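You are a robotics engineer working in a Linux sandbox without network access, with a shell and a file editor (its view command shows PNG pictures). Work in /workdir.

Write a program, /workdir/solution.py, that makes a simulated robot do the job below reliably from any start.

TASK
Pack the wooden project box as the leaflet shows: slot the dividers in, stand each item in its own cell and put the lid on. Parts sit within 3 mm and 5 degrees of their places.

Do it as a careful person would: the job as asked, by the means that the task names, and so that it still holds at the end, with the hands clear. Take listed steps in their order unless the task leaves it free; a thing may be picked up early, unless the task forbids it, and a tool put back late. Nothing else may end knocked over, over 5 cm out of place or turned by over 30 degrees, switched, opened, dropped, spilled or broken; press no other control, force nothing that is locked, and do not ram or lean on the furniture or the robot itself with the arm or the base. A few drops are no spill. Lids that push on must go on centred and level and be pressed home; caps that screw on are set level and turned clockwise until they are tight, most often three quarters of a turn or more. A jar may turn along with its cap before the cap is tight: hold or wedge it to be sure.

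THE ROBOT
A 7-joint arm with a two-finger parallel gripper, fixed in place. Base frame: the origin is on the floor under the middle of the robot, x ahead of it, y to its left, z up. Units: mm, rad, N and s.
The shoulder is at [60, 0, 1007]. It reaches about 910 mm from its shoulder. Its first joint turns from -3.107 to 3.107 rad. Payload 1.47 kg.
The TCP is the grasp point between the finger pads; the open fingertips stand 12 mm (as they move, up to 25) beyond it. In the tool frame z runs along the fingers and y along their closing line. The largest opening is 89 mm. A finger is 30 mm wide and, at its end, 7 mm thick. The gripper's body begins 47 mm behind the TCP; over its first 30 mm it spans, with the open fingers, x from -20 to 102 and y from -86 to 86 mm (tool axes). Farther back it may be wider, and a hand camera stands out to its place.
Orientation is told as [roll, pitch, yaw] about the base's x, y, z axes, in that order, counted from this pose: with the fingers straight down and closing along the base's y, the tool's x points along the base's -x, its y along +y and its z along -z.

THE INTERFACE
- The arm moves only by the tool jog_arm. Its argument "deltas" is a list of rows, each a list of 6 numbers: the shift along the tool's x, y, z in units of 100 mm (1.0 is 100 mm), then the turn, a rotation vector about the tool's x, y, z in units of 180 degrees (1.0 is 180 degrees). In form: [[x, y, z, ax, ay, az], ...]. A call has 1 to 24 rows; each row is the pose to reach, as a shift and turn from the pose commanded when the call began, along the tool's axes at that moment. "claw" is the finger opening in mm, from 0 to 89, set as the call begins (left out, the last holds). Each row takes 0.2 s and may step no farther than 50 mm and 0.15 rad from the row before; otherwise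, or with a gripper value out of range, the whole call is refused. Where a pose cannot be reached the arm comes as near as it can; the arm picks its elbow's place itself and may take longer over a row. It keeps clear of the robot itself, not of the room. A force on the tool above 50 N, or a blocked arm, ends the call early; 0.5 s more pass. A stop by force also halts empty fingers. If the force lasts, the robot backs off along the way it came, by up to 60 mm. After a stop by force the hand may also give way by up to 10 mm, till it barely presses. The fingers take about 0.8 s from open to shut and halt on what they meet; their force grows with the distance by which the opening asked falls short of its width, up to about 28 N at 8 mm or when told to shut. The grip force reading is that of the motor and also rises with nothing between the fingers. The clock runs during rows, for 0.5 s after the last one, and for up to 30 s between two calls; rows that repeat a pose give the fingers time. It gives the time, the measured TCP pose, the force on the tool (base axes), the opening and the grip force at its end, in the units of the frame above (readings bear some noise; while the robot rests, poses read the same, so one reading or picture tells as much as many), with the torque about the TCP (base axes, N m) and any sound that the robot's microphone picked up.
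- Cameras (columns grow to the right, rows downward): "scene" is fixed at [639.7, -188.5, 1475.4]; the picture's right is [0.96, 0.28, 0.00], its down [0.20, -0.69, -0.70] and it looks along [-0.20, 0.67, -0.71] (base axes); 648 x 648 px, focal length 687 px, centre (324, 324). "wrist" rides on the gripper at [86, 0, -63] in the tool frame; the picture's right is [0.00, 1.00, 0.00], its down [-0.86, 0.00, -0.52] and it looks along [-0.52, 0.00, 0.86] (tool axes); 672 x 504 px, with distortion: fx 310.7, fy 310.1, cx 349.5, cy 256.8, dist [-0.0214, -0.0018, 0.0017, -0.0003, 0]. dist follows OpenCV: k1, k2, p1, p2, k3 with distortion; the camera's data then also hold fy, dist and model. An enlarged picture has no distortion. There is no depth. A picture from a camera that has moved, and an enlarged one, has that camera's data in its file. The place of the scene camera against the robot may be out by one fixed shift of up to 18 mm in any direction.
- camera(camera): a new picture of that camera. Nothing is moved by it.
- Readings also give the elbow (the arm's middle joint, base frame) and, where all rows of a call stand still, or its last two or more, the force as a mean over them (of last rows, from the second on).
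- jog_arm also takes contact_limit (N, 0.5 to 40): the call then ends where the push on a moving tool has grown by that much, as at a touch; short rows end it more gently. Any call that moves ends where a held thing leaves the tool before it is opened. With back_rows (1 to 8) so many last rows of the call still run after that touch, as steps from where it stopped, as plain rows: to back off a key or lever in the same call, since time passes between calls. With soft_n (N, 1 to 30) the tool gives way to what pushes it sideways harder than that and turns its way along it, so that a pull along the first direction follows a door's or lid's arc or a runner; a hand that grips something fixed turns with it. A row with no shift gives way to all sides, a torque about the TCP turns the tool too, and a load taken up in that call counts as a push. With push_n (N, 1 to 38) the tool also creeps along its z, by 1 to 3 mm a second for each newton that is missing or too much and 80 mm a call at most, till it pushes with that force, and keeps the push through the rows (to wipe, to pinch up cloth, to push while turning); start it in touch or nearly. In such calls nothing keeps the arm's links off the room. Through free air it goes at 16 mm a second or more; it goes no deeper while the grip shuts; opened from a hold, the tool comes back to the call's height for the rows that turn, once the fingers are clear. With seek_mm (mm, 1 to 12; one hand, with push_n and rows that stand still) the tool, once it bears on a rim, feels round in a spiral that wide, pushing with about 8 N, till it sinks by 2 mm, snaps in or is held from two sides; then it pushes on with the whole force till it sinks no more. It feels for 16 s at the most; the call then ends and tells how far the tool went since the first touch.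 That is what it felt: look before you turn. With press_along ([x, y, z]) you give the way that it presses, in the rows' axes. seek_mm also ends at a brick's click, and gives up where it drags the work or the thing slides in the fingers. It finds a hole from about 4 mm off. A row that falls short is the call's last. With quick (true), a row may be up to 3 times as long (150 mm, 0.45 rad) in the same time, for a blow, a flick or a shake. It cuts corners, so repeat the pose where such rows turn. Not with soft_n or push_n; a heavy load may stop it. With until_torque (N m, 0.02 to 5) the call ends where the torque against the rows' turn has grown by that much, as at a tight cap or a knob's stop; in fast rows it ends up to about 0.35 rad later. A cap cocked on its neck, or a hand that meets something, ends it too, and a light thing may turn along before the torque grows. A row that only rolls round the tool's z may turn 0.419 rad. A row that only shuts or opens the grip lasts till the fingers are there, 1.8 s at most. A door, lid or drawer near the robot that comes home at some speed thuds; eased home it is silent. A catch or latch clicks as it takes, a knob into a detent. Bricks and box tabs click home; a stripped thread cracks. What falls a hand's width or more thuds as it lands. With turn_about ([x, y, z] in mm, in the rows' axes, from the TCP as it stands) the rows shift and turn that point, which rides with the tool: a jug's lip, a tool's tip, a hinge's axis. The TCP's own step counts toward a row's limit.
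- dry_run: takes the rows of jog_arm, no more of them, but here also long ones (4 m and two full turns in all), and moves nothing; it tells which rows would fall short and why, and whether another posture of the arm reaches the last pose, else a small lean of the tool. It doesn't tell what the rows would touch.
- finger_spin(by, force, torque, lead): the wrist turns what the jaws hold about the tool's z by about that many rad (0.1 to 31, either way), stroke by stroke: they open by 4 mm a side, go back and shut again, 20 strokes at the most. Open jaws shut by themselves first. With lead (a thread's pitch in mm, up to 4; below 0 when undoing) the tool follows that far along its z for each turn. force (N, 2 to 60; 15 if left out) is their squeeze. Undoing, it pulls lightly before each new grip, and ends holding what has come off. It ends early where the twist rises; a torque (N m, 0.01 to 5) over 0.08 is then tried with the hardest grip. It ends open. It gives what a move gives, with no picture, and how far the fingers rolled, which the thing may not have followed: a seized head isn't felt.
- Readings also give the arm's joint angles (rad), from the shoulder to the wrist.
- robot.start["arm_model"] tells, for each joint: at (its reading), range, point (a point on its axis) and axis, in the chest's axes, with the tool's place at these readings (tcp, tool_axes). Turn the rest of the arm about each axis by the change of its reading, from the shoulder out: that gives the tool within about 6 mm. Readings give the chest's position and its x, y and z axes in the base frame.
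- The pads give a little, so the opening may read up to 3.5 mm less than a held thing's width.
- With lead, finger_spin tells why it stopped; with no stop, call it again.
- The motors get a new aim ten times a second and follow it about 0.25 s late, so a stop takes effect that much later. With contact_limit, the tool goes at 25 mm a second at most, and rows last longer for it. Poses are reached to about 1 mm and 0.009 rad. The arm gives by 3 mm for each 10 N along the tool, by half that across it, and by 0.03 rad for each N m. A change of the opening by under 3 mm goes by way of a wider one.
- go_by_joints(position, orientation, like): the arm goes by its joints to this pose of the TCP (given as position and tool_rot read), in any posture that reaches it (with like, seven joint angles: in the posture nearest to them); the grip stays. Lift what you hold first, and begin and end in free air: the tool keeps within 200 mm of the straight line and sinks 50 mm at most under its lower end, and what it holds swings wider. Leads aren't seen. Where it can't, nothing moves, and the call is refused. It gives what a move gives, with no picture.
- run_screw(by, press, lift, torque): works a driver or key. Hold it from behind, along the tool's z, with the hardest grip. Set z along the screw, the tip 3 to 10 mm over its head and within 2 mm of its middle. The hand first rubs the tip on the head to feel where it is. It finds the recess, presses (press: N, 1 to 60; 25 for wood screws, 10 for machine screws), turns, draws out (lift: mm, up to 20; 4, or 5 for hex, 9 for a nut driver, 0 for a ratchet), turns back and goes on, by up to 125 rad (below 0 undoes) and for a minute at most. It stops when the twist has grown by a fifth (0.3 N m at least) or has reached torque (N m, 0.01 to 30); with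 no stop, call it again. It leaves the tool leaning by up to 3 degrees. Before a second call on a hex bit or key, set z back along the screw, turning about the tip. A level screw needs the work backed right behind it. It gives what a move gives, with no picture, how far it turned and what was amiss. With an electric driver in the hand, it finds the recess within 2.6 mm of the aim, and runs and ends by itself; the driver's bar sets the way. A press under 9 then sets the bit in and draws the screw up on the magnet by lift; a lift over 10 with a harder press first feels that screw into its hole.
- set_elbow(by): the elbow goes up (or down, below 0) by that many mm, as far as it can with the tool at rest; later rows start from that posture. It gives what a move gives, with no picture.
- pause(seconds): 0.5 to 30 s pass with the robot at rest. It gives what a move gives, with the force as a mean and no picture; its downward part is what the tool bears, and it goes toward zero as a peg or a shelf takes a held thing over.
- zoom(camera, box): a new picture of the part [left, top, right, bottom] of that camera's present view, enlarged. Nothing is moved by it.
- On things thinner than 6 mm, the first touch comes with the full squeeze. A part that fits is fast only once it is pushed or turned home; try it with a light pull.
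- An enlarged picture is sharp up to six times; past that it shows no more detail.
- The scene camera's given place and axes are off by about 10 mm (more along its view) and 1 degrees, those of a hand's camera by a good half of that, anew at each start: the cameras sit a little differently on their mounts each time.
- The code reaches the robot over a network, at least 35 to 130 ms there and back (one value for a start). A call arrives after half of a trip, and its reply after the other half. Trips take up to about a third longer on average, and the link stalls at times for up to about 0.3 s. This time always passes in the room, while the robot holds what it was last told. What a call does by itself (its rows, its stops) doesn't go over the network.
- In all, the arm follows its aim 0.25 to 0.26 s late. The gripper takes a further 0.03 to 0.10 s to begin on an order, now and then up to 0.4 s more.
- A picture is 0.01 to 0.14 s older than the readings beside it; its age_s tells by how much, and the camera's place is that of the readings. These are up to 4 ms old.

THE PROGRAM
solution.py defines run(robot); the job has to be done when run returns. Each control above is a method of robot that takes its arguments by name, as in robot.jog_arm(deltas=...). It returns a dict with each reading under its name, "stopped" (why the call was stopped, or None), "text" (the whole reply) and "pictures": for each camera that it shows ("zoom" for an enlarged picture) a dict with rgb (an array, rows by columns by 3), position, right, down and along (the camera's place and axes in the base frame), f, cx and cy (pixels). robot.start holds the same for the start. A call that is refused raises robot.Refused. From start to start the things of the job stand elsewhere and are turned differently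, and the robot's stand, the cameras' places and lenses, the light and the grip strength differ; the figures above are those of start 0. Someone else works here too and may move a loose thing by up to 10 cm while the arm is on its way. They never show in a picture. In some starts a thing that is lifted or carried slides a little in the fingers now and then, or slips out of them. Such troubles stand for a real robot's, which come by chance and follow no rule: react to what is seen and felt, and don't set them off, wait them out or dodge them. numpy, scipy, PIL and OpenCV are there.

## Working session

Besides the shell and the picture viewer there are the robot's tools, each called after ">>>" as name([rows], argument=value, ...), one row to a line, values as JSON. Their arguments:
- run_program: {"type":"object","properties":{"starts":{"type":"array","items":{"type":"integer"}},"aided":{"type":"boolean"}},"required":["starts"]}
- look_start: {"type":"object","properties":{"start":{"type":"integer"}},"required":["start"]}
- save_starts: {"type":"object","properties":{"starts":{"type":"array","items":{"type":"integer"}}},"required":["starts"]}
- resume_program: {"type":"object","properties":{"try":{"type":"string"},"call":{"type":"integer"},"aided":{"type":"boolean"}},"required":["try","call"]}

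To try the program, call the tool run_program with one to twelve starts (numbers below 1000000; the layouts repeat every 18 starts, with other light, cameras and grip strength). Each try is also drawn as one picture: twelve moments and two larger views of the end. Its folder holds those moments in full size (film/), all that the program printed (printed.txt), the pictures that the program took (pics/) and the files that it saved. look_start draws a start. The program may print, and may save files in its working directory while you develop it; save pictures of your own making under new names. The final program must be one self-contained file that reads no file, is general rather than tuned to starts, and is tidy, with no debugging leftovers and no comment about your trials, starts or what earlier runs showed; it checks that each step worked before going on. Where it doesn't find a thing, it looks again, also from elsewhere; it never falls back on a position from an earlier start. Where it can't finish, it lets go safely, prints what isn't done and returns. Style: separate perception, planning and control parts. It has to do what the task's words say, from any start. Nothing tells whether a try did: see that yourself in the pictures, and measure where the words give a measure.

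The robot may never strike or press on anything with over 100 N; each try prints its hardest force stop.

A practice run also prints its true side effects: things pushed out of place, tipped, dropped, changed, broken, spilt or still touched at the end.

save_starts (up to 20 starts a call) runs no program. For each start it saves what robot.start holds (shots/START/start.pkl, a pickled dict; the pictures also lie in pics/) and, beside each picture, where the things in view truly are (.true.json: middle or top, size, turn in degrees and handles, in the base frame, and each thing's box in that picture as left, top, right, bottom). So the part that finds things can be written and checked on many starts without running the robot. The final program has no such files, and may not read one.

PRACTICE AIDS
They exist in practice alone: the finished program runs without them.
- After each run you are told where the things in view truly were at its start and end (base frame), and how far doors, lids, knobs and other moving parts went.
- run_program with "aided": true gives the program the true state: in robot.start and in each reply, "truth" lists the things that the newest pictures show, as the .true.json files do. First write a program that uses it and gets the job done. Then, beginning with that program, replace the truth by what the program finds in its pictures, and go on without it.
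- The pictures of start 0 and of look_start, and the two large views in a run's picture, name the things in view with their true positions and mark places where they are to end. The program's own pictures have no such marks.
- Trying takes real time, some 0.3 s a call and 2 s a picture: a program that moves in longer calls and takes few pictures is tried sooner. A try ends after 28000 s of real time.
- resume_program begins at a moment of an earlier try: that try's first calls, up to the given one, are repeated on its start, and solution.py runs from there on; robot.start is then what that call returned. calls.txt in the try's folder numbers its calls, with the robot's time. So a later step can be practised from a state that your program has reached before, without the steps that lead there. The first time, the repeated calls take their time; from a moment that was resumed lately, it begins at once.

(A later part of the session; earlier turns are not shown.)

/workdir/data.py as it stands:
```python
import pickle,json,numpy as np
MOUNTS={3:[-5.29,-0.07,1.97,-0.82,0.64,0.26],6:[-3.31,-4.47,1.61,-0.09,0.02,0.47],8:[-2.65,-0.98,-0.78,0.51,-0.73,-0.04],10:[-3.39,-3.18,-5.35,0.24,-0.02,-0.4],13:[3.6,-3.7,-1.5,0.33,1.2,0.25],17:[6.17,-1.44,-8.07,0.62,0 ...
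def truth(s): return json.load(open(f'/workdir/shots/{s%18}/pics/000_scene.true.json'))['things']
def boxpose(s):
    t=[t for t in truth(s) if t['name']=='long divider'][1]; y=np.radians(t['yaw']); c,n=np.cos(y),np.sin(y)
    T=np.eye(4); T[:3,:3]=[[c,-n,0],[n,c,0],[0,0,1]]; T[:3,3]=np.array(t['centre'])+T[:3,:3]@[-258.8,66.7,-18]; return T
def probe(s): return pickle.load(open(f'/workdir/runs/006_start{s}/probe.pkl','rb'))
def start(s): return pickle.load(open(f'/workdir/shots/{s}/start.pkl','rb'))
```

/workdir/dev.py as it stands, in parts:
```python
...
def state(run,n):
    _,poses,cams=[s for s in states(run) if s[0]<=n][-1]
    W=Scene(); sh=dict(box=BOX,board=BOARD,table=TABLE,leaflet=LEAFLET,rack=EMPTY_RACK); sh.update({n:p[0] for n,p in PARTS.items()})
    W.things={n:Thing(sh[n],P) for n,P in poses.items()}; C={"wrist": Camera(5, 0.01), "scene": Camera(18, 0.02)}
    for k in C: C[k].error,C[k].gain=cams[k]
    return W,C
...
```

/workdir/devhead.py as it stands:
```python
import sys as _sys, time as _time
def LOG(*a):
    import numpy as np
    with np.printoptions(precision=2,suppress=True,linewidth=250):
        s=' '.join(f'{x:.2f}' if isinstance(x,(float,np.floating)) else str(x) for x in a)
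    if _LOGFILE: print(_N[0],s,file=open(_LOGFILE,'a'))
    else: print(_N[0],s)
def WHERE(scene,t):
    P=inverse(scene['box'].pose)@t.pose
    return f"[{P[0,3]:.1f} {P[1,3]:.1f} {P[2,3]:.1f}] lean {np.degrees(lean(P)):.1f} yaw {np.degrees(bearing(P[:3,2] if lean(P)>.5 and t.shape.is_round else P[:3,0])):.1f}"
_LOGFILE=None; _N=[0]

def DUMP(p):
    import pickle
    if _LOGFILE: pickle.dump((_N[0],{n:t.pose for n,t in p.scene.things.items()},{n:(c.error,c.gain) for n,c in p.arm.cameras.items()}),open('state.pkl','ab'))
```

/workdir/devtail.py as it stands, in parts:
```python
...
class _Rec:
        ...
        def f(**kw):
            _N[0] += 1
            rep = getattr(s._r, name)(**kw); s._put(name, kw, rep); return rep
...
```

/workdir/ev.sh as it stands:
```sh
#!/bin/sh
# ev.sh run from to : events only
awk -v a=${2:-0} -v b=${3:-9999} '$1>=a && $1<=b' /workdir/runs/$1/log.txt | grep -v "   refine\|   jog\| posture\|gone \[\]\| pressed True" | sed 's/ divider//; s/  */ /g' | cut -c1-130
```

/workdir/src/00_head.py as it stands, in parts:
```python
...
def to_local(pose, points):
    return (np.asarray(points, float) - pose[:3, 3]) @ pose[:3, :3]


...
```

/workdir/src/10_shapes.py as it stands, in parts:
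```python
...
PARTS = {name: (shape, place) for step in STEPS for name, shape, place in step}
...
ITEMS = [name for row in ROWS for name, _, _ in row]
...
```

```bash
cd /workdir && for a in "41 black" "43 red" "51 leather" "44 teal"; do set -- $a; echo "== $a"; sh ev.sh 015_start$1 | grep "confirm $2\|box again" | tail -7 | cut -c1-75; done; sh ev.sh 015_start44 128 170 | cut -c1-100; sh ev.sh 015_start43 | grep -B3 -A1 " work .* [1-9][0-9]\.\| work .* [3-9]\.[0-9]*$" | cut -c1-100; grep " watch" runs/015_start43/log.txt | cut -d' ' -f3,4,9 | tr '\n' ';'
```

```text
== 41 black
254 confirm black bottle 1 0.54 [77.8 49.2 5.0] lean 0.0 yaw 90.0
381 box again [0.6 0.1 0.0] lean 0.0 yaw -0.2 [446.19 508.69 749.68] 0.80
381 confirm black bottle 2 0.50 [76.5 48.3 5.0] lean 0.0 yaw 90.0
385 confirm black bottle 2 0.59 [75.9 49.0 5.0] lean 0.0 yaw 90.0
398 confirm black bottle 1 0.54 [78.6 51.7 5.0] lean 0.0 yaw 50.0
404 box again [-0.2 -0.3 0.0] lean 0.0 yaw -0.2 [445.96 508.89 749.68] 0.79
404 confirm black bottle 3 0.52 [77.6 50.6 5.0] lean 0.0 yaw 50.0
== 43 red
155 confirm red bottle 1 0.67 [-76.8 49.0 5.0] lean 0.0 yaw 90.0
369 box again [-0.2 0.3 0.0] lean 0.0 yaw -0.3 [573.66 147.28 749.01] 0.70
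369 confirm red bottle 3 0.62 [-75.8 48.2 5.0] lean 0.0 yaw 90.0
373 confirm red bottle 2 0.70 [-76.0 48.4 5.0] lean 0.0 yaw 90.0
395 confirm red bottle 1 0.64 [-78.9 49.2 5.0] lean 0.0 yaw 130.0
401 box again [-0.0 0.2 0.0] lean 0.0 yaw 0.3 [573.61 147.13 749.01] 0.77
401 confirm red bottle 3 0.58 [-78.4 49.1 5.0] lean 0.0 yaw 130.0
== 51 leather
356 confirm leather stamp 1 0.68 [-304.5 -217.2 0.0] lean 0.0 yaw 45.1
367 confirm leather stamp 1 0.43 [80.1 -51.6 5.0] lean 0.0 yaw 90.0
371 confirm leather stamp 2 0.59 [79.6 -51.5 5.0] lean 0.0 yaw 90.0
389 confirm leather stamp 2 0.56 [81.1 -53.1 5.0] lean 0.0 yaw 45.1
401 confirm leather stamp 1 0.48 [77.8 -50.2 5.0] lean 0.0 yaw 130.0
407 box again [0.1 0.4 0.0] lean 0.0 yaw 0.2 [410.52 474.58 749.52] 0.75
407 confirm leather stamp 3 0.42 [78.4 -50.0 5.0] lean 0.0 yaw 130.0
== 44 teal
362 confirm teal spool 2 0.85 [-265.5 -41.2 0.0] lean 0.0 yaw 44.7
364 confirm teal spool 1 0.77 [-265.7 -41.0 0.0] lean 0.0 yaw 44.7
380 confirm teal spool 2 0.83 [-265.5 -41.0 0.0] lean 0.0 yaw 44.7
382 confirm teal spool 1 0.76 [-265.7 -41.0 0.0] lean 0.0 yaw 44.7
394 confirm teal spool 1 0.57 [78.8 -0.2 5.0] lean 0.0 yaw -0.0
454 box again [-0.0 -0.8 0.0] lean 0.0 yaw 0.1 [620.88 259.96 749.13] 0.78
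454 confirm teal spool 3 0.70 [78.8 -0.5 5.0] lean 0.0 yaw -0.0
130 find short 3 0.62 [183.5 -120.2 11.2] lean 92.8 yaw -146.1
136 confirm short 3 3 0.79 [183.5 -120.3 11.3] lean 93.6 yaw -146.1
136 move short 3 w 36.00 tilt 6.94 0.00 cost 1.05 to [32.0 0.0 71.7] lean 90.0 yaw 90.0
141 grip short 3 35.70 36.00
144 watch [0.1 -0.8 0.0] lean 0.0 yaw -0.0 0.93
147 stand [-0.75 0.41 0.53]
156 confirm short 3 3 0.78 [31.9 -0.5 72.0] lean 90.0 yaw 90.0
156 move short 3 w 3.00 tilt 45.05 0.00 cost 6.69 to [52.0 0.0 5.0] lean 0.0 yaw 90.0
162 grip short 3 2.90 3.00
165 watch [0.2 -0.3 0.0] lean 0.0 yaw -0.0 0.88
167 work [ -0.81 0.68 -70.42] 70.42
170 work [-0.11 0.4 -5.42] 5.42
54 confirm long 2 1 0.82 [260.9 -97.1 0.0] lean 0.0 yaw -0.0
57 grip long 2 2.80 3.00
60 watch [-0.6 -0.1 0.0] lean 0.0 yaw 0.0 0.94
62 work [ -0.45 -0.59 -64.4 ] 64.40
65 work [-0.45 0.81 0.2 ] -0.20
--
80 confirm short 1 1 0.85 [261.5 -127.9 0.0] lean 0.0 yaw -0.0
83 grip short 1 3.00 3.00
86 watch [-0.5 -1.3 0.0] lean 0.0 yaw 0.1 0.93
88 work [ -0.72 -1.18 -53.7 ] 53.70
91 work [-0.42 0.42 0.1 ] -0.10
--
102 confirm short 2 1 0.87 [261.8 -158.2 0.0] lean 0.0 yaw -0.1
105 grip short 2 2.80 3.00
108 watch [-1.0 -0.5 0.0] lean 0.0 yaw -0.1 0.92
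110 work [ 0.65 -0.06 -64.4 ] 64.40
112 work [ -0.95 -1.16 -16.7 ] 16.70
114 work [-0.82 -0.06 0. ] -0.00
[0.1 0.3 0.0;[-0.6 -0.1 0.0;[-0.5 -1.3 0.1;[-1.0 -0.5 -0.1;[0.2 -0.6 -0.1;[-0.6 -0.1 -0.1;[-0.5 -0.1 0.1;[-0.3 0.2 -0.1;[0.4 -0.3 0.0;[0.2 0.4 -0.1;[0.2 0.1 -0.0;[0.1 0.0 0.0;[0.5 0.1 -0.0;[-0.7 -0.0 -0.0;[0.2 0.1 -0.0;[-0.1 0.1 -0.0;[0.3 -0.2 0.0;[0.3 -0.4 0.1;[-0.1 -0.4 0.1;
```

```bash
cd /workdir && cat > v/t015.txt <<'E'
45 322 455 357 491 376 436 339 473 302 509 319 563 356 526 392 489 429 454 284 528 321 490 358 454 395 419 248 492 286 455 323 419
47 603 175 639 210 657 155 621 192 584 230 601 282 637 246 675 209 710 172 566 248 603 210 640 173 677 136 530 213 567 175 603 139
48 392 385 428 420 447 366 410 402 374 439 391 492 428 455 464 418 500 381 355 458 392 420 429 384 465 347 320 422 356 386 393 348
50 550 145 600 145 576 93 575 145 575 197 624 222 625 171 625 119 625 67 575 223 575 171 575 118 575 66 526 223 525 171 525 119
51 393 457 428 492 447 438 411 475 374 511 391 565 427 528 464 492 501 454 355 530 392 493 429 456 466 419 319 495 356 457 392 420
52 357 491 393 526 412 471 375 508 339 545 356 599 392 561 428 524 465 487 320 564 357 526 393 489 430 452 285 528 321 492 358 455
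36 464 455 499 491 519 436 481 473 445 509 462 563 498 527 535 489 572 453 426 529 463 491 501 455 536 418 390 493 428 456 464 419
41 429 491 464 527 482 472 446 510 410 546 426 599 463 562 500 525 538 490 390 564 429 527 465 490 502 454 357 529 393 492 429 455
43 549 147 599 147 574 95 573 147 574 199 623 225 623 173 622 121 623 69 573 224 573 172 574 121 573 69 523 226 524 173 524 121
44 603 243 639 278 659 224 620 260 584 297 600 351 637 314 674 278 711 241 565 315 603 279 640 243 677 205 530 279 567 243 605 206
49 393 456 428 491 448 436 411 473 374 510 391 564 427 527 464 491 501 453 355 528 393 491 429 454 467 417 320 493 357 457 394 420
38 394 386 429 421 449 367 412 404 375 440 391 495 428 458 465 421 502 384 356 460 393 422 430 386 468 349 321 423 358 386 395 350
E
cat > k.py <<'E'
from dev import *
import re
A=[];Bf=[];T=[]
for l in open('v/t015.txt'):
    s,*v=l.split(); P=np.array(v,float).reshape(16,2); run='015_start'+s; W,_=state(run,9999); txt=open(f'runs/{run}/log.txt').read()
    t=to_local(W['box'].pose,np.c_[P,np.zeros(16)])[5:,:2]; g=[];f=[]
    for n in ITEMS[:11]:
        c=[(int(m[1]),float(m[2]),float(m[3])) for m in re.finditer(r'confirm '+n+r' (\d) \S+ \[(\S+) (\S+) 5.0',txt)]
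        g.append([x[1:] for x in c if x[0]==1][-1]); f.append(c[-1][1:])
    pl=np.array([PARTS[n][1][:2,3] for n in ITEMS[:11]]); A.append(g-pl); Bf.append(f-pl); T.append(t-pl)
A,Bf,T=map(np.array,(A,Bf,T))
for nm,D in (('truth',T),('glance-truth',A-T),('final-truth',Bf-T),('final-glance',Bf-A)):
    print(nm,'sd',D.std((0,1)),'max',np.linalg.norm(D,axis=2).max().round(1),'\n x',D.mean(0)[:,0].round(1),'\n y',D.mean(0)[:,1].round(1))
print('per run final-glance',(Bf-A).mean(1).round(1).T); print([ (np.linalg.norm(A,axis=2)>k).mean().round(2) for k in (1.4,1.6,1.8)])
E
python3 k.py
```

```text
truth sd [0.56 0.58] max 1.7 
 x [ 0.1 -0.   0.  -0.  -0.3  0.5  0.4  0.5 -0.1  0.   0. ] 
 y [-0.1 -0.3 -0.4 -0.2  0.1  0.   0.3  0.3  0.   0.1  0. ]
glance-truth sd [0.52 0.45] max 1.7 
 x [-0.5 -0.1 -0.1  0.   0.1 -0.1 -0.4 -0.3  0.  -0.  -0.1] 
 y [ 0.3  0.2  0.2  0.5 -0.1 -0.1 -0.1 -0.3 -0.2  0.1 -0.3]
final-truth sd [0.52 0.37] max 1.6 
 x [ 0.2 -0.1 -0.2 -0.8  0.  -0.1 -0.3 -0.2  0.1 -0.1 -0.1] 
 y [-0.4 -0.4 -0.4 -0.7 -0.3 -0.3 -0.4 -0.4 -0.4 -0.2 -0.3]
final-glance sd [0.46 0.44] max 2.7 
 x [ 0.7 -0.  -0.1 -0.8 -0.1 -0.   0.   0.1  0.1 -0.1  0. ] 
 y [-0.7 -0.5 -0.6 -1.2 -0.2 -0.2 -0.2 -0.1 -0.2 -0.4 -0. ]
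per run final-glance [[-0.2 -0.   0.1  0.2  0.  -0.2 -0.1  0.   0.1 -0.1  0.1  0.1]
 [-0.3 -0.5 -0.5 -0.3 -0.4 -0.6 -0.3 -0.4 -0.2 -0.3 -0.4 -0.6]]
[np.float64(0.07), np.float64(0.05), np.float64(0.02)]
```

```bash
cd /workdir && grep -n "CLOSE_ENOUGH" -r src && grep -n "in_place" -r src && cat ed.py build.py chk.py fin.py
```

```text
src/20_see.py:453:CLOSE_ENOUGH, TRUE_ENOUGH = 2.0, np.radians(3.5)
src/20_see.py:672:        return np.linalg.norm(off) < CLOSE_ENOUGH and angle < TRUE_ENOUGH
src/20_see.py:661:        return name in self.things and self.in_place(name, self[name])
src/20_see.py:663:    def in_place(self, name, thing):
src/50_job.py:193:        in_place = scene.in_place(name, thing)
src/50_job.py:194:        faint = thing.shape.is_round and (in_place or thing.shape.mirror and not thing.stands)
src/50_job.py:197:        seated = in_place and thing.shape in SLATS
def sub(f,a,b):
    f='/workdir/src/'+{'h':'00_head','s':'10_shapes','v':'20_see','p':'30_plan','a':'40_arm','j':'50_job'}[f]+'.py'
    s=open(f).read(); assert s.count(a)==1,(f,a,s.count(a)); open(f,'w').write(s.replace(a,b))
def span(f,a,z,b):
    f='/workdir/src/'+{'h':'00_head','s':'10_shapes','v':'20_see','p':'30_plan','a':'40_arm','j':'50_job'}[f]+'.py'
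    s=open(f).read(); assert s.count(a)==1,(f,a,s.count(a)); i=s.index(a); j=s.index(z,i+1) if z else len(s); open(f,'w').write(s[:i]+b+s[j:])
import glob,sys
src=''.join(open(f).read() for f in sorted(glob.glob('/workdir/src/*.py')))
if sys.argv[1:]==['final']: src=''.join(l for l in src.splitlines(True) if not l.rstrip().endswith('#D'))
else: src=src+''.join(open(f).read() for f in sys.argv[1:])+'\n'+open('/workdir/devhead.py').read()+open('/workdir/devtail.py').read()
compile(src,'solution.py','exec'); open('/workdir/solution.py','w').write(src); print(len(src.splitlines()),'lines')
"""end truths (5 dividers + 11 items, x y pairs) against the leaflet's grid, which is fitted to the dividers"""
import numpy as np,sys
G=np.array([(0,-25),(0,25),(52,0),(0,0),(-52,0)]+[(x,y) for y in (50,0,-50) for x in (-78,-26,26,78)][:11],float)
for l in sys.stdin:
    s,*v=l.split(); P=np.array(v,float).reshape(16,2); z,g=P@[1,1j],G@[1,1j]
    a=np.exp(1j*np.angle(((z-z.mean())*np.conj(g-g.mean())).sum())); e=z/a-g; e-=e[2:5].real.mean()+1j*e[:2].imag.mean()
    print(s,'dividers max %.1f  items max %.1f mean %.1f'%(abs(e[:5]).max(),abs(e[5:]).max(),abs(e[5:]).mean()), 'bias %.1f %.1f'%(e[5:].mean().real,e[5:].mean().imag))
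import sys,glob,cv2,numpy as np
ims=[]
for r in sorted(glob.glob(f'/workdir/runs/{sys.argv[1]}_*')):
    f=sorted(glob.glob(r+'/pics/*zoom*.png'))[-1]; im=cv2.resize(cv2.imread(f),(480,360),interpolation=cv2.INTER_AREA)
    cv2.putText(im,r.split('start')[1],(5,22),0,.7,(255,255,255),2); ims.append(im)
while len(ims)%4: ims.append(ims[0]*0)
cv2.imwrite('/workdir/v/a.png',np.vstack([np.hstack(ims[i:i+4]) for i in range(0,len(ims),4)]))
```

```bash
cd /workdir && cat src/50_job.py
```

```text
# ----------------------------------------------------------------------------------------
# Control: moving about and looking
# ----------------------------------------------------------------------------------------

BENCH_HEIGHTS = (750, 710, 790)


def surroundings(thing, margin):
    """Points that frame a thing with a margin."""
    return (thinned(thing.skin, 60)[:, None] + margin * np.r_[np.eye(3), -np.eye(3)]).reshape(-1, 3)


class Explorer:
    """Takes the hand, with what it holds, safely about, and finds things with its camera."""

    def __init__(self, robot):
        self.arm, self.scene = Arm(robot), Scene()
        self.plan = Planner(Kinematics(robot.start), self.scene)
        self.held, self.hold, self.held_width = None, None, None

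    @property
    def carried(self):
        return Thing(PARTS[self.held][0], self.arm.pose @ self.hold)

    @property
    def load(self):
        """What the hand holds in its camera's way. The lid is clear."""
        return [] if self.held in (None, "lid") else [self.carried.bounds]

    def check_hold(self):
        if self.held:
            self.scene.things[self.held] = self.carried
            if self.arm.opening < self.held_width / 2:
                self.scene.things[self.held] = self.scene.rested(self.carried)
                self.held = None
                raise Dropped("it slipped out of the fingers")

    def travel(self, goal, opening=None):
        """Goes to the goal, clear of everything known, with whatever the hand holds."""
        arm = self.arm
        points = np.vstack([hand_shape(round(width), True).skin[::2]
                            for width in (arm.opening, opening or arm.opening)])
        if self.held:
            points = np.vstack([points, to_world(self.hold, PARTS[self.held][0].skin)])
        poses, start = [], arm.aim
        for stop in self.plan.route(start, goal, points, self.scene.others(self.held)):
            if sum(gap(start, stop)) > 1e-3:
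                poses += self.plan.between(start, stop, eased(*self.plan.extent(start, stop)))
            start = stop
        options = {} if opening is None else {"claw": float(opening)}
        arrived = arm.follow(poses + [goal], **options)
        self.check_hold()
        if not arrived:
            raise Trouble("the arm was stopped on its way")

    def unfold(self, azimuth):
        """Brings the hand, by the joints, high over the table's edge, with the elbow up."""
        pose = self.plan.rest_pose(azimuth)
        self.arm.go_by_joints(pose, self.plan.arm.solve([pose])[0][0])

    def keep_posture(self):
        """Unfolds the arm anew if its elbow has wandered or its aim is in doubt."""
        if not self.held and (self.arm.lost_track or abs(self.arm.joints[2]) > 0.9):
            azimuth = self.plan.arm.azimuth(self.arm.pose[:3, 3])
            self.travel(self.plan.rest_pose(azimuth))
            self.unfold(azimuth)
            LOG("posture")  #D

    def look(self, target, distance, heading, slant=ANY, framing=None):
        """A list with the view of the target from there, or empty if the arm can't get there."""
        pose = self.plan.viewpoint(target, distance, heading, slant)
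        if pose is None:
            return []
        if self.held:
            self.travel(pose)
            return [self.arm.picture("wrist", framing, self.load)]
        try:
            self.travel(pose, 89)
        except Trouble:
            self.keep_posture()
            return []
        return [self.arm.picture("wrist", framing)]

    def look_round(self, target, distance, slants, framing=None):
        """Views of the target from several sides, with little turning of the wrist."""
        kinematics = self.plan.arm
        heading = kinematics.azimuth(target) + np.clip(kinematics.twist(self.arm.aim), -1.6, 1.6)
        return [view for slant in slants
                for view in self.look(target, distance, heading, slant, framing)]

    def look_widely(self, target):
        """Three views of the neighbourhood of the target."""
        sides = self.plan.arm.azimuth(target) + np.array([1.3, np.pi, -1.3])
        return self.look_round(target, 290, [0.3 * level(side) for side in sides])

    def overview(self, spread=1.0, slant=0.0):
        """Views that cover the board."""
        box, views = self.scene["box"].pose, []
        for x, y in ((290, 70), (260, -110), (0, -110), (-290, -130), (-290, 30)):
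            views += self.look(to_world(box, (spread * x, y, 0)), 390, bearing(box[:, 1]),
                               slant * box[:3, 0])
        return views

    def facing_robot(self, box):
        """The box with its front toward the robot."""
        away = box.pose[:3, 1] @ self.plan.outward(box.middle) > 0
        return box if away else Thing(BOX, box.pose @ frame(rotation=turn(np.pi * EZ)))

    def first_views(self):
        """The fixed camera's view, then the hand's all round the robot's front."""
        yield self.arm.picture("scene")
        for azimuth in (0, 0.8, 1.6, -0.8, -1.6):
            self.unfold(azimuth)
            spot = self.plan.arm.shoulder * (1, 1, 0) + 600 * level(azimuth) + BENCH_HEIGHTS[0] * EZ
            yield self.arm.picture("scene")
            yield from self.look(spot, 480, azimuth, -0.3 * level(azimuth))

    def spot_box(self):
        """The box's rough pose."""
        for view in self.first_views():
            eye, along = view.eye, view.pose[:3, 2]
            for height in BENCH_HEIGHTS:
                centre = eye + along * (height + BOX.middle[2] - eye[2]) / along[2]
                score, box = find_flat(BOX, [view], centre, 400)[0]
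                if score > 0.55:
                    return self.facing_robot(box)
        raise Trouble("the box was not found")

    def survey(self):
        """Finds the box, calibrates the hand's camera on it and finds all the other things."""
        scene, camera = self.scene, self.arm.cameras["wrist"]
        box = self.spot_box()
        self.unfold(self.plan.arm.azimuth(box.middle))
        scene.things["box"] = box
        wide = self.overview()
        nearest = min(wide, key=lambda view: np.linalg.norm(view.eye - box.middle))
        box = self.facing_robot(find_flat(BOX, [nearest], box.middle, 110)[0][1])
        scene.things["box"], _ = calibrate(camera, wide, box)
        scene.balance(camera, wide)
        scene.find_furniture(wide)
        box, close = scene["box"], []
        self.keep_posture()
        for turned, distance, slant in ((1, 250, 0.55), (1, 230, 0), (0, 220, 0), (0, 270, 0.4),
                                        (-1, 230, 0), (-1, 250, 0.55)):
            heading = bearing(box.pose[:, 1]) + turned * QUARTER
            close += self.look(box.middle + 15 * EZ, distance, heading, slant * level(heading),
                               surroundings(box, 15))
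        scene.things["box"], share = calibrate(camera, wide + close, box)
        LOG("box", scene["box"].pose[:3, 3], np.degrees(bearing(scene["box"].pose[:, 0])), share, camera.error * [1, 1, 1, 100, 100, 100], len(wide), len(close))  #D
        if share < 0.6:
            raise Trouble("the box could not be measured")
        scene.find_furniture(wide)
        scene.find_rack(wide)
        for name in reversed(PARTS):
            if name not in scene.things:
                scene.find(name, wide)

    def measure_box(self):
        """Finds the box anew, near where it was; returns the views."""
        scene = self.scene
        views = self.look_widely(scene["box"].middle)
        if views:
            scene.move_box(self.facing_robot(find_flat(BOX, views, scene["box"].middle, 110)[0][1]))
            box, share = fit(scene["box"], views, ON_THE_LEVEL, blockers=scene.blockers("box"))
            LOG("box again", WHERE(scene, box), box.pose[:3, 3], share)  #D
            if share > 0.45:
                scene.move_box(box)
                return views
        raise Trouble("the box was not found again")

    def watch_box(self):
        """Follows small shifts of the box from where the hand is; after large ones, looks round."""
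        box = self.scene["box"]
        view = self.arm.picture("wrist", surroundings(box, 12))
        seen, share = fit(box, [view], ON_THE_LEVEL, (3, 2, 1, 0.7), self.scene.blockers("box"))
        LOG("watch", WHERE(self.scene, seen), share)  #D
        moved = np.linalg.norm(seen.skin - box.skin, axis=1).max()
        if share > 0.6 and moved < 3:
            self.scene.move_box(Thing(BOX, blend(box.pose, seen.pose, 0.7)))
        elif share > 0.8:
            self.scene.move_box(seen)
        else:
            self.measure_box()

    def confirm(self, name, views, span=12):
        """Measures a part anew; tells whether it is about where it was thought to be."""
        scene = self.scene
        score, thing = scene.refine(name, scene[name], views, span) if views else (0, None)
        LOG("confirm", name, len(views), score, thing and WHERE(scene, thing))  #D
        if not score:
            return False
        in_place = scene.in_place(name, thing)
        faint = thing.shape.is_round and (in_place or thing.shape.mirror and not thing.stands)
        if score < (0.75 * SURE if faint else SURE):
            return False
        seated = in_place and thing.shape in SLATS
        scene.things[name] = Thing(thing.shape, scene.place_of(name)) if seated else thing
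        return True

    def glance(self, name):
        """Confirms a part from where the hand is."""
        return self.confirm(name, [self.arm.picture("wrist", surroundings(self.scene[name], 22))])

    def inspect(self, name):
        """Confirms a part from two sides, or from more if it leans."""
        thing = self.scene[name]
        side = self.plan.arm.azimuth(thing.middle) + QUARTER
        if thing.shape in SLATS:
            side = bearing(thing.pose[:, 0]) + QUARTER
        elif abs(thing.pose[2, 2]) < 0.9:
            side = bearing(thing.pose[:, 2])
        sides = (0, np.pi) if lean(thing.pose) < 0.1 else (0, QUARTER, np.pi)
        return self.confirm(name, self.look_round(
            thing.middle, 170 + 0.7 * thing.shape.radius,
            [0.38 * level(side + more) for more in sides], surroundings(thing, 22)))

    def search_for(self, name):
        """Looks round where a part was last, then everywhere; also notes what else has moved."""
        scene = self.scene
        searches = [functools.partial(self.overview, spread, slant)
                    for spread, slant in ((1, 0), (0.6, 0.2), (1.3, -0.2))]
        searches.insert(1, functools.partial(self.look_widely, scene["box"].middle))
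        if name in scene.things:
            searches.insert(0, functools.partial(self.look_widely, scene[name].middle))
        for look in searches:
            self.keep_posture()
            views = look()
            scene.things.pop(name, None)
            scene.take_stock(views)
            DUMP(self)  #D
            mirages = []
            while len(mirages) < 2 and scene.find(name, views, mirages):
                if self.inspect(name):
                    return
                mirages.append(scene.things.pop(name).middle)
        raise Trouble("it was not found")

    def locate(self, name):
        if name not in self.scene.things or not self.inspect(name):
            self.search_for(name)


# ----------------------------------------------------------------------------------------
# Control: the steps of the job
# ----------------------------------------------------------------------------------------

# Where a part that catches is tried next: along it and across it.
NUDGES = ((0, 0), (1.2, 0), (-1.2, 0), (0, 1.4), (0, -1.4), (2.6, 0), (-2.6, 0), (4, 0), (-4, 0))


class Packer(Explorer):
    def __init__(self, robot):
        super().__init__(robot)
        self.homes, self.hold_as_seen, self.doubted = {}, None, np.eye(4)

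    def make_sure_of(self, name):
        """A last glance at a part. It casts doubt on a pose only once: a full look overrules it."""
        scene, thing = self.scene, self.scene[name]
        there = self.glance(name) and np.linalg.norm(scene[name].middle - thing.middle) < 4
        if not (there and scene[name].stands):
            scene.things[name] = thing
        if not there and gap(thing.pose, self.doubted)[0] > 3:
            self.doubted = thing.pose
            raise Trouble("it is not where it was")

    def pick(self, move):
        """Takes a part up."""
        arm, scene, name, grip = self.arm, self.scene, move.name, move.grip
        thing, tool, out = scene[name], move.pick.tool, way_out(move.pick.tool)
        LOG("move", name, "w", grip.width, "tilt", np.degrees(np.arccos(min(1, -tool[2, 2]))), np.degrees(np.arccos(min(1, -move.place.tool[2, 2]))), "cost", move.cost, "to", WHERE(scene, Thing(thing.shape, move.target)))  #D
        self.travel(shifted(tool, HOVER * out), move.pick.opening)
        if lean(thing.pose) < 0.02 and not scene.in_box(thing.middle):
            self.make_sure_of(name)
            thing, tool = scene[name], shifted(tool, scene[name].middle - thing.middle)
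        self.plan.failed_tools.append(tool)
        arm.glide(shifted(tool, 35 * out))
        if not arm.feel(tool, 5) and gap(arm.pose, tool)[0] > 2.5:
            raise Trouble("the fingers met something")
        if grip.width == DIVIDER_HEIGHT:
            arm.feel(shifted(tool, -2 * out), 2.5, 1)
        if grip.scoop is not None:
            arm.follow(straight(arm.aim, shifted(tool, SCOOP_LIFT * EZ), 3))
        arm.fingers(0)
        self.held, self.held_width, self.hold_as_seen = name, min(arm.opening, grip.width), None
        self.hold = between_pads(thing.shape, inverse(arm.pose) @ thing.pose)
        if grip.scoop is not None:
            self.hold = inverse(grip.tool)
        if grip.width == 2 * DIVIDER_HALF and lean(thing.pose) > 0.1:
            arm.follow(straight(arm.aim, shifted(arm.aim, 12 * EZ), 2))
        LOG("grip", name, arm.opening, grip.width)  #D
        if not max(grip.width - 6, 1) < arm.opening < grip.width + 3:
            self.held = None
            arm.fingers(move.pick.opening)
            raise Trouble("the fingers did not close on it")
        self.plan.failed_tools.pop()
        self.review_hold()
        arm.glide(shifted(arm.aim, HOVER * EZ))
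        self.check_hold()

    def review_hold(self):
        """Looks whether the lid, if that is held, has turned or slid in the fingers."""
        if self.held != "lid":
            return
        arm, lid = self.arm, self.carried
        score, seen = fit_in_hand(lid, [arm.picture("wrist", surroundings(lid, 18))], arm.pose)
        seen, before = inverse(arm.pose) @ seen.pose, self.hold_as_seen
        slide = seen @ inverse(self.hold if before is None else before)
        skin = to_world(self.hold, LID.skin)
        moved = np.linalg.norm(to_world(slide, skin) - skin, axis=1).max()
        LOG("hold", self.held, score, "moved", moved, (slide @ self.hold - self.hold)[:3, 3], np.degrees(turn_vector(slide[:3, :3])))  #D
        if moved > (5 if before is None else 2.5) and score > 0.25:
            self.hold, self.hold_as_seen = slide @ self.hold, seen
        elif before is None:
            self.hold_as_seen = seen

    def tool_for(self, move):
        """The tool's pose, near the planned one, that puts the part as it is held at its target."""
        wanted, target = move.place.tool @ self.hold, move.target
        if PARTS[self.held][0].is_round:
            rotation = turn_between(wanted[:3, 2], target[:3, 2]) @ wanted[:3, :3]
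        else:
            rotation = max(((target @ spin)[:3, :3] for spin in spins_of(PARTS[self.held][0])),
                           key=lambda turned: turned[:, 0] @ wanted[:3, 0])
        return frame(target[:3, 3], rotation) @ inverse(self.hold)

    def stand(self, tool):
        """Lowers the held part till it touches; tells whether that was about the tool's pose."""
        arm = self.arm
        if arm.feel(shifted(tool, 5 * EZ), 4):
            arm.feel(shifted(tool, -8 * EZ), 2.5, 1.3)
        self.check_hold()
        LOG("stand", (arm.pose - tool)[:3, 3])  #D
        if arm.pose[2, 3] > tool[2, 3] + 18:
            return False
        arm.settle(tool)
        return True

    def work_home(self, tool):
        """Lowers the held part into its seat, wiggling it where it catches, and presses it home.

        Tells whether to let go. A divider that sticks in its grooves is let go, to be taken anew.
        """
        arm, is_lid = self.arm, self.held == "lid"
        along, across = (tool @ self.hold)[:3, :2].T
        if is_lid:
            arm.glide(shifted(tool, 25 * EZ))
        home, caught_at = tool, np.inf
        for _ in range(2 * len(NUDGES)):
            arm.feel(shifted(home, -10 * EZ), 4, 2)
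            self.check_hold()
            left = arm.pose[2, 3] - tool[2, 3]
            LOG("work", to_local(tool, arm.pose[:3, 3]), left)  #D
            if left < (LID_LIP / 2 if is_lid else 13):
                pressed = not arm.feel(shifted(home, -24 * EZ), 14 if is_lid else 8, 1.2)
                LOG("pressed", pressed, to_local(tool, arm.pose[:3, 3]), arm.force)  #D
                return pressed
            if left < caught_at - 4:
                centre, caught_at, nudges = home, left, list(NUDGES)
            if not nudges:
                break
            x, y = nudges.pop(0)
            home = shifted(centre, x * along + y * across)
            resting = shifted(home, (left - 1.5) * EZ)
            arm.follow([shifted(resting, level(angle)) for angle in np.linspace(0, 2 * np.pi, 9)]
                       + [resting])
        return not is_lid and left < BOX_RIM - BOX_FLOOR - 10

    def set_down(self, move):
        """Puts the held part at its target and lets go; tells whether it would go there."""
        arm, scene = self.arm, self.scene
        self.travel(shifted(self.tool_for(move), HOVER * EZ))
        if scene.in_box(move.target[:3, 3]):
            in_box = inverse(scene["box"].pose) @ move.place.tool
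            self.watch_box()
            move.place.tool = scene["box"].pose @ in_box
        self.review_hold()
        tool = self.tool_for(move)
        if np.greater(gap(arm.aim, shifted(tool, HOVER * EZ)), (0.2, 0.002)).any():
            self.travel(shifted(tool, HOVER * EZ))
        has_seat = not PARTS[move.name][0].is_round and lean(move.target) < 0.1
        if self.work_home(tool) if has_seat else self.stand(tool):
            self.let_go(move.place.opening)
            scene.things[move.name] = Thing(PARTS[move.name][0], move.target)
            return True
        arm.glide(shifted(arm.aim, (tool[2, 3] + HOVER - arm.aim[2, 3]) * EZ))
        self.check_hold()
        return False

    def let_go(self, opening):
        arm = self.arm
        self.held = None
        arm.fingers(opening)
        arm.glide(shifted(arm.aim, HOVER * way_out(arm.aim)))

    def drag(self, move):
        """Pulls a part along under the shut fingertips."""
        arm = self.arm
        LOG("move drag", move.name, to_local(self.scene["box"].pose, move.tool[:3, 3]), move.shift @ self.scene["box"].pose[:3, :3])  #D
        self.plan.failed_tools.append(move.tool)
        self.travel(shifted(move.tool, HOVER * EZ), 0)
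        arm.glide(shifted(move.tool, 20 * EZ))
        if arm.feel(shifted(move.tool, -15 * EZ), 2.5, 2):
            raise Trouble("the fingertips did not meet it")
        arm.wipe(move.shift, 4)
        arm.glide(shifted(arm.aim, HOVER * EZ))
        thing = self.scene[move.name]
        self.scene.things[move.name] = Thing(thing.shape, shifted(thing.pose, move.shift))

    def carry(self, move):
        """Carries a part to its target; where it does not go in, it is put aside."""
        self.pick(move)
        if not (self.set_down(move) or self.set_down(move)):
            self.plan.failed_tools.append(move.place.tool)
            self.set_down(self.plan.way_back(move, self.homes.get(move.name, move.target)))
            raise Blocked("it met something on the way down")

    def make(self, move):
        """Makes a move and sees where it has left the part."""
        scene, name = self.scene, move.name
        self.keep_posture()
        if isinstance(move, Drag):
            self.drag(move)
        else:
            self.carry(move)
        if not (scene[name].stands and self.glance(name) and scene.packed(name)):
            self.locate(name)

    def withdraw(self):
        """Sets down what the hand still holds and raises the hand clear of the things."""
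        arm, floor = self.arm, self.scene["box"].pose[2, 3]
        if self.held:
            arm.feel(shifted(arm.aim, (floor - arm.aim[2, 3]) * EZ), 3)
            self.scene.things[self.held] = self.carried
            self.let_go(arm.opening + 8)
        if arm.aim[2, 3] < floor + 130:
            out = way_out(arm.aim)
            arm.glide(shifted(arm.aim, (floor + 140 - arm.aim[2, 3]) * out / out[2]))

    def pack(self, name):
        """Moves a part, by as many moves as it takes, till it is seen in its place."""
        scene = self.scene
        self.plan.failed_tools.clear()
        if name not in scene.things or not scene[name].stands:
            self.locate(name)
        for _ in range(10):
            DUMP(self)  #D
            if scene.packed(name):
                return
            move = self.plan.next_move(name)
            if move is None:
                raise Trouble("the hand cannot get at it")
            try:
                self.make(move)
            except Trouble as trouble:
                print(f"{move.name}: {trouble}")
                LOG("TROUBLE", move.name, trouble)  #D
                self.recover(move.name, trouble)
        if not scene.packed(name):
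            raise Trouble("it could not be put in its place")

    def recover(self, name, trouble):
        """Clears the hand away after a trouble and sees how things lie."""
        self.withdraw()
        self.keep_posture()
        if isinstance(trouble, Blocked):
            self.scene.take_stock(self.overview())
            self.check_contents()
        if isinstance(trouble, Dropped):
            self.search_for(name)
        else:
            self.locate(name)

    def check_contents(self):
        """Measures the box and each item in it once more."""
        scene, views = self.scene, self.measure_box()
        for name in ITEMS:
            if name in scene.things and scene.in_box(scene[name].middle):
                if not (self.confirm(name, views, 6) and scene.packed(name)):
                    self.locate(name)

    def undone(self):
        return [name for name in PARTS if not self.scene.packed(name)]

    def pack_all(self):
        """Takes the leaflet's steps in order. A part that fails waits for the rest of its step."""
        self.survey()
        self.homes = {name: thing.pose for name, thing in self.scene.things.items()}
        failures = dict.fromkeys(PARTS, 0)
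        for _ in range(2 * len(PARTS)):
            if self.undone() == ["lid"]:
                self.check_contents()
            if not self.undone():
                break
            name = min(self.undone(), key=lambda part: (STEP_OF[part], failures[part]))
            if failures[name] == 3:
                raise Trouble(f"the {name} could not be packed")
            try:
                if failures[name]:
                    self.search_for(name)
                self.pack(name)
            except Trouble as trouble:
                print(f"{name}: {trouble}")
                LOG("TROUBLE!", name, trouble)  #D
                failures[name] += 1
                self.withdraw()

    def finish(self):
        """Leaves the hand empty and well clear."""
        if "box" in self.scene.things:
            self.withdraw()
            self.travel(self.plan.rest_pose(self.plan.arm.azimuth(self.arm.pose[:3, 3])))


def between_pads(shape, hold):
    """A pose in the tool frame as the closing pads leave it: centred and square to them."""
    rotation = hold[:3, :3]
    if shape in SLATS or abs(rotation[1, 2]) > 0.9:
        across = max(np.r_[rotation.T, -rotation.T], key=lambda axis: axis[1])
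        squared = turn_between(across, EY)
    else:
        squared = turn_between(rotation[:, 2], unit(rotation[:, 2] * (1, 0, 1)))
    return centred(shape, to_world(hold, shape.middle) * (1, 0, 1), squared @ rotation).pose


def run(robot):
    packer = Packer(robot)
    for stage in (packer.pack_all, packer.finish):
        try:
            stage()
        except Exception as trouble:  # whatever ends the work, the hand still has to let go
            print("Stopped:", trouble)
            import traceback; LOG(traceback.format_exc())  #D
    DUMP(packer)  #D
    undone = packer.undone()
    print("Not done: " + ", ".join(undone) if undone else "The box is packed and its lid is on.")
```

```bash
cd /workdir && sed -n 445,720p src/20_see.py
```

```text
def tipped_every_way(count=90):
    """Rotations that spread a round shape's axis over all directions."""
    steps = np.arange(count)
    return [turn(np.arccos(1 - (2 * i + 1) / count) * level(2.4 * i)) for i in steps]


SURE = 0.42
CLOSE_ENOUGH, TRUE_ENOUGH = 2.0, np.radians(3.5)
ON_THE_FLOOR = freedom((3, 3, 0.3), (0, 0, 0.03))
ON_THE_LEVEL = freedom((3, 3, 0), (0, 0, 0.03))
ANY_MOTION = freedom((3, 3, 3), (0.08, 0.08, 0.08))


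def fit_in_hand(thing, views, tool):
    """The (quality, thing) of a held thing, which may have slid or swung between the pads."""
    steps = np.arange(-15, 16, 1.5)
    shifts = lattice(steps, [0], steps) @ tool[:3, :3].T
    score = likeness(thing, views, shifts, 1.0) * (1 - np.linalg.norm(shifts, axis=1) / 60)
    thing, _ = fit(Thing(thing.shape, shifted(thing.pose, shifts[score.argmax()])), views,
                   freedom((2, 0.3, 2), (0.005, 0.04, 0.02), tool[:3, :3]), (3, 2, 1, 0.7))
    return quality(thing, views), thing


class Scene:
    """What is known of the things on the table."""

    def __init__(self):
        self.things = {}

    def __getitem__(self, name):
        return self.things[name]

    def others(self, *names):
        return [thing for name, thing in self.things.items() if name not in names]

    def blockers(self, name, thing=None):
        """The things near the named one, or near another pose of it, that could hide it."""
        thing = thing or self[name]
        return [other for other in self.others(name, "board", "table", "leaflet")
                if np.linalg.norm(other.middle - thing.middle)
                < other.shape.radius + thing.shape.radius + 40]

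    def place_of(self, name):
        return self["box"].pose @ PARTS[name][1]

    def in_box(self, point):
        return (abs(to_local(self["box"].pose, point)[:2]) < BOX_INNER[:2]).all()

    def floor_at(self, point):
        """The height of the table, board or box floor under the point."""
        if self.in_box(point):
            return self["box"].pose[2, 3] + BOX_FLOOR
        board = self["board"].pose
        return board[2, 3] + BOARD_THICKNESS * (abs(to_local(board, point)[:2]) < BOARD_HALF).all()

    def balance(self, camera, views):
        """Sets the camera's colour balance by the board round the box."""
        ring = to_world(self["box"].pose, lattice(range(-300, 161, 12), range(-200, 121, 12), [0]))
        colours = [view.rgb[tuple(view.project(ring[view.shows(ring, [self["box"]])])
                                  .astype(int).T[::-1])] for view in views]
        camera.gain = BOARD_COLOUR / np.float32(np.median(np.vstack(colours), axis=0) + 1)

    def find_furniture(self, views):
        """Finds the board under the box and the leaflet behind it."""
        box = self["box"].pose
        _, board = search(BOARD, [box[:3, :3]], views, box[:3, 3] - BOARD.middle, 240, 4)[0]
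        self.things["board"], _ = snap(board, views, 6, freedom((3, 3, 0)))
        self.things["table"] = Thing(TABLE, self["board"].pose)
        leaning = box[:3, :3] @ turn(-LEAFLET_LEAN * EX)
        behind = to_world(box, 2 * BOX_OUTER * EY) + leaning @ LEAFLET.middle
        _, self.things["leaflet"] = search(LEAFLET, [leaning], views, behind, 160, 4)[0]

    def find_rack(self, views):
        box = self["box"].pose
        found = [search(RACK, yawed(box[:3, :3], np.arange(4) * QUARTER), views,
                        to_world(box, spot + RACK.middle), 110, 3)[0]
                 for spot in lattice(range(-300, 301, 150), range(-150, 151, 150), [0])]
        rack, _ = snap(best(found, 1)[0][1], views, 9, ON_THE_FLOOR, np.linspace(-0.1, 0.1, 9))
        if quality(rack, views) > 0.8 * SURE:
            self.things["rack"] = Thing(EMPTY_RACK, rack.pose)
            for slot, (name, shape, _) in enumerate(LONGS + SHORTS):
                self.things[name] = Thing(shape, rack.pose @ frame(rack_slot(slot)))

    def sweep(self, shape, rotations, views, height):
        """The best (score, thing) in each square of the table, its middle at a height over it."""
        board, box, found = self["board"], self["box"], []
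        outside = [view.apart_from([box]) for view in views] if height < 35 else views
        grid = board.middle + lattice(range(-600, 601, 100), range(-600, 601, 100), [height])
        for spot in grid[(abs(to_local(board.pose, grid)[:, :2]) < BOARD_HALF + 140).all(1)]:
            corners = spot + lattice((-50, 0, 50), (-50, 0, 50), [0])
            for floor in {self.floor_at(corner) for corner in corners}:
                seeing = [view for view in (views if floor > box.pose[2, 3] + 2 else outside)
                          if view.shows(corners).any()]
                if seeing:
                    centre = np.r_[spot[:2], floor + height]
                    found += search(shape, rotations, seeing, centre, 51, 3, count=1)
        return found

    def explains(self, edge):
        """Whether a straight edge runs along something known."""
        points = edge[0] + np.outer((-15, 0, 15), edge[1])
        board = to_local(self["board"].pose, points)[:, :2]
        return (abs(abs(board) - BOARD_HALF) < 4).all(0).any() or any(
            (abs(thing.distance(points)) < 2).all() for thing in self.others("board", "table"))

    def guesses(self, name, views):
        """Yields groups of rough poses for a part, the likelier ways of resting first."""
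        shape, floor = PARTS[name][0], self["box"].pose[2, 3]
        if shape is LID:
            for raised in ([0], range(6, 80, 6)):
                knobs = [found for height in raised for found in
                         self.sweep(LID.knob, [np.eye(3)], views, height + LID.knob.middle[2])]
                yield [find_lid(knob, views, len(raised) > 1) for _, knob in best(knobs, 6)]
        elif shape.is_round:
            yield self.sweep(shape, [np.eye(3)], views, shape.middle[2])
            yield self.sweep(shape, yawed(lying(shape), np.arange(16) * np.pi / 8), views,
                             rise(shape, lying(shape)))
            for under in filter(None, map(self.things.get, ("box", "rack", "lid"))):
                centre = np.r_[under.middle[:2], floor + 50]
                seeing = [view for view in views if view.shows(centre[None])[0]][:3]
                yield search(shape, tipped_every_way(), seeing, centre, 100, 4, count=30,
                             heights=np.arange(-30, 37, 6)) if len(seeing) > 1 else []
        else:
            edges = (edge for edge in straight_edges(views, floor - 15, floor + 130)
                     if not self.explains(edge))
            yield [divider_along(shape, edge, views) for edge in itertools.islice(edges, 80)]

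    def rested(self, thing, ups=(EZ, -EZ, EY, -EY)):
        """The thing in its nearest way of resting on the floor under it."""
        shape, rotation = thing.shape, thing.pose[:3, :3]
        if shape.is_round:
            tip = lying(shape)[2]
            ups = [EZ, -EZ, abs(tip[0]) * level(bearing(rotation[2])) + tip[2] * EZ]
        rotation = turn_between(rotation @ max(ups, key=lambda up: up @ rotation[2]), EZ) @ rotation
        middle = thing.middle
        middle[2] = self.floor_at(middle) + rise(shape, rotation)
        if shape is LID and self.in_box(middle):
            middle[2] += BOX_RIM - LID_LIP - BOX_FLOOR
        return centred(shape, middle, rotation)

    def overlap(self, name, thing):
        """How deep the thing would reach into the others.

        That is very deep if it is behind the leaflet or merges with its like.
        """
        x, y, _ = to_local(self["leaflet"].pose, thing.middle)
        if abs(x) < LEAFLET.high[0] and y > 0:
            return np.inf
        core = 0.95 * np.vstack([thinned(thing.skin, 200), thing.middle]) + 0.05 * thing.middle
        if any((twin.distance(core) < 3).mean() > 0.4 for twin in self.others(name)
               if twin.shape in SLATS and thing.shape in SLATS):
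            return np.inf
        return -clearance(core, self.others(name, "leaflet", "rack"), 0)

    def refine(self, name, thing, views, span):
        """The (quality, thing) after fitting it to the views, within span of its pose."""
        blockers = self.blockers(name, thing)
        angles = np.array([0, 4, -4, 8, -8]) / thing.shape.radius
        _, thing = search(thing.shape, yawed(thing.pose[:3, :3], (0,) if thing.stands else angles),
                          views, thing.middle, span, 1.5, blockers)[0]
        loose, _ = fit(thing, views, ANY_MOTION, (2.5, 2, 2, 1.2, 0.8), blockers)
        resting, _ = fit(self.rested(thing), views, ON_THE_FLOOR, (2.5, 2, 1.2, 0.8), blockers)
        loose, resting = (right_way_round(fitted, views, blockers) for fitted in (loose, resting))
        handicap = 0.92 if thing.shape in SLATS else 0.85
        tries = [(quality(resting, views, blockers), self.rested(resting)),
                 (handicap * quality(loose, views, blockers), loose)]
        LOG("   refine", name, [(round(float(q), 2), WHERE(self, t)) for q, t in tries])  #D
        return best([(score * (self.overlap(name, fitted) < 3.5), fitted)
                     for score, fitted in tries], 1)[0]

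    def find(self, name, views, mirages=()):
        """Searches the views for a part, but not at the mirages; tells whether it is there."""
        found = [(0, None)]
        alike = self.others(name, "table") if PARTS[name][0] in SLATS else []
        views = [view.apart_from([self["leaflet"]], alike) for view in views]
        for guesses in self.guesses(name, views):
            guesses = best([guess for guess in guesses if all(
                np.linalg.norm(guess[1].middle - mirage) > 20 for mirage in mirages)], 30)
            guesses = [guess for guess in guesses if self.overlap(name, guess[1]) < 8]
            for score, thing in guesses[:5]:
                if score > max(0.7 * guesses[0][0], 0.4 * SURE):
                    if not thing.stands:
                        _, thing = climb(thing, views, self.blockers(name, thing))
                    score, thing = self.refine(name, thing, views, 3)
                    if paint_in_sight(thing, views, self.blockers(name, thing)):
                        found = best(found + [(score, thing)], 1)
            if found[0][0] > 1.15 * SURE:
                break
        score, thing = found[0]
        LOG("find", name, score, thing and WHERE(self, thing))  #D
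        if score > 0.8 * SURE:
            self.things[name] = thing
        return score > 0.8 * SURE

    def take_stock(self, views):
        """Finds anew each loose part that the views do not show where it was."""
        gone = {name: thing for name, thing in self.things.items()
                if name in PARTS and not self.in_box(thing.middle)
                and any(view.shows(thinned(thing.skin, 20)).all() for view in views)
                and quality(thing, views, self.blockers(name, thing)) < 0.7 * SURE}
        LOG("gone", list(gone))  #D
        for name in gone:
            del self.things[name]
        for name, thing in gone.items():
            if not self.find(name, views):
                self.things[name] = thing

    def move_box(self, box):
        """Notes the box's new pose; what is in it has gone along."""
        motion = box.pose @ inverse(self["box"].pose)
        self.things.update({name: Thing(thing.shape, motion @ thing.pose)
                            for name, thing in self.things.items()
                            if name in PARTS and self.in_box(thing.middle)}, box=box)

    def packed(self, name):
        return name in self.things and self.in_place(name, self[name])

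    def in_place(self, name, thing):
        """Whether a thing is at a part's place. Of a divider in grooves, the top edge tells all."""
        shape, pose = thing.shape, inverse(self.place_of(name)) @ thing.pose
        if shape in SLATS:
            off = (to_world(pose, DIVIDER_HEIGHT * EZ) - DIVIDER_HEIGHT * EZ) * (0.05, 1, 1)
            angle = max(np.linalg.norm(pose[1:3, 0]), lean(pose) - 0.3)
        else:
            off = to_world(pose, shape.middle) - shape.middle
            angle = np.hypot(lean(pose), 0 if shape.is_round else pose[1, 0])
        return np.linalg.norm(off) < CLOSE_ENOUGH and angle < TRUE_ENOUGH
```

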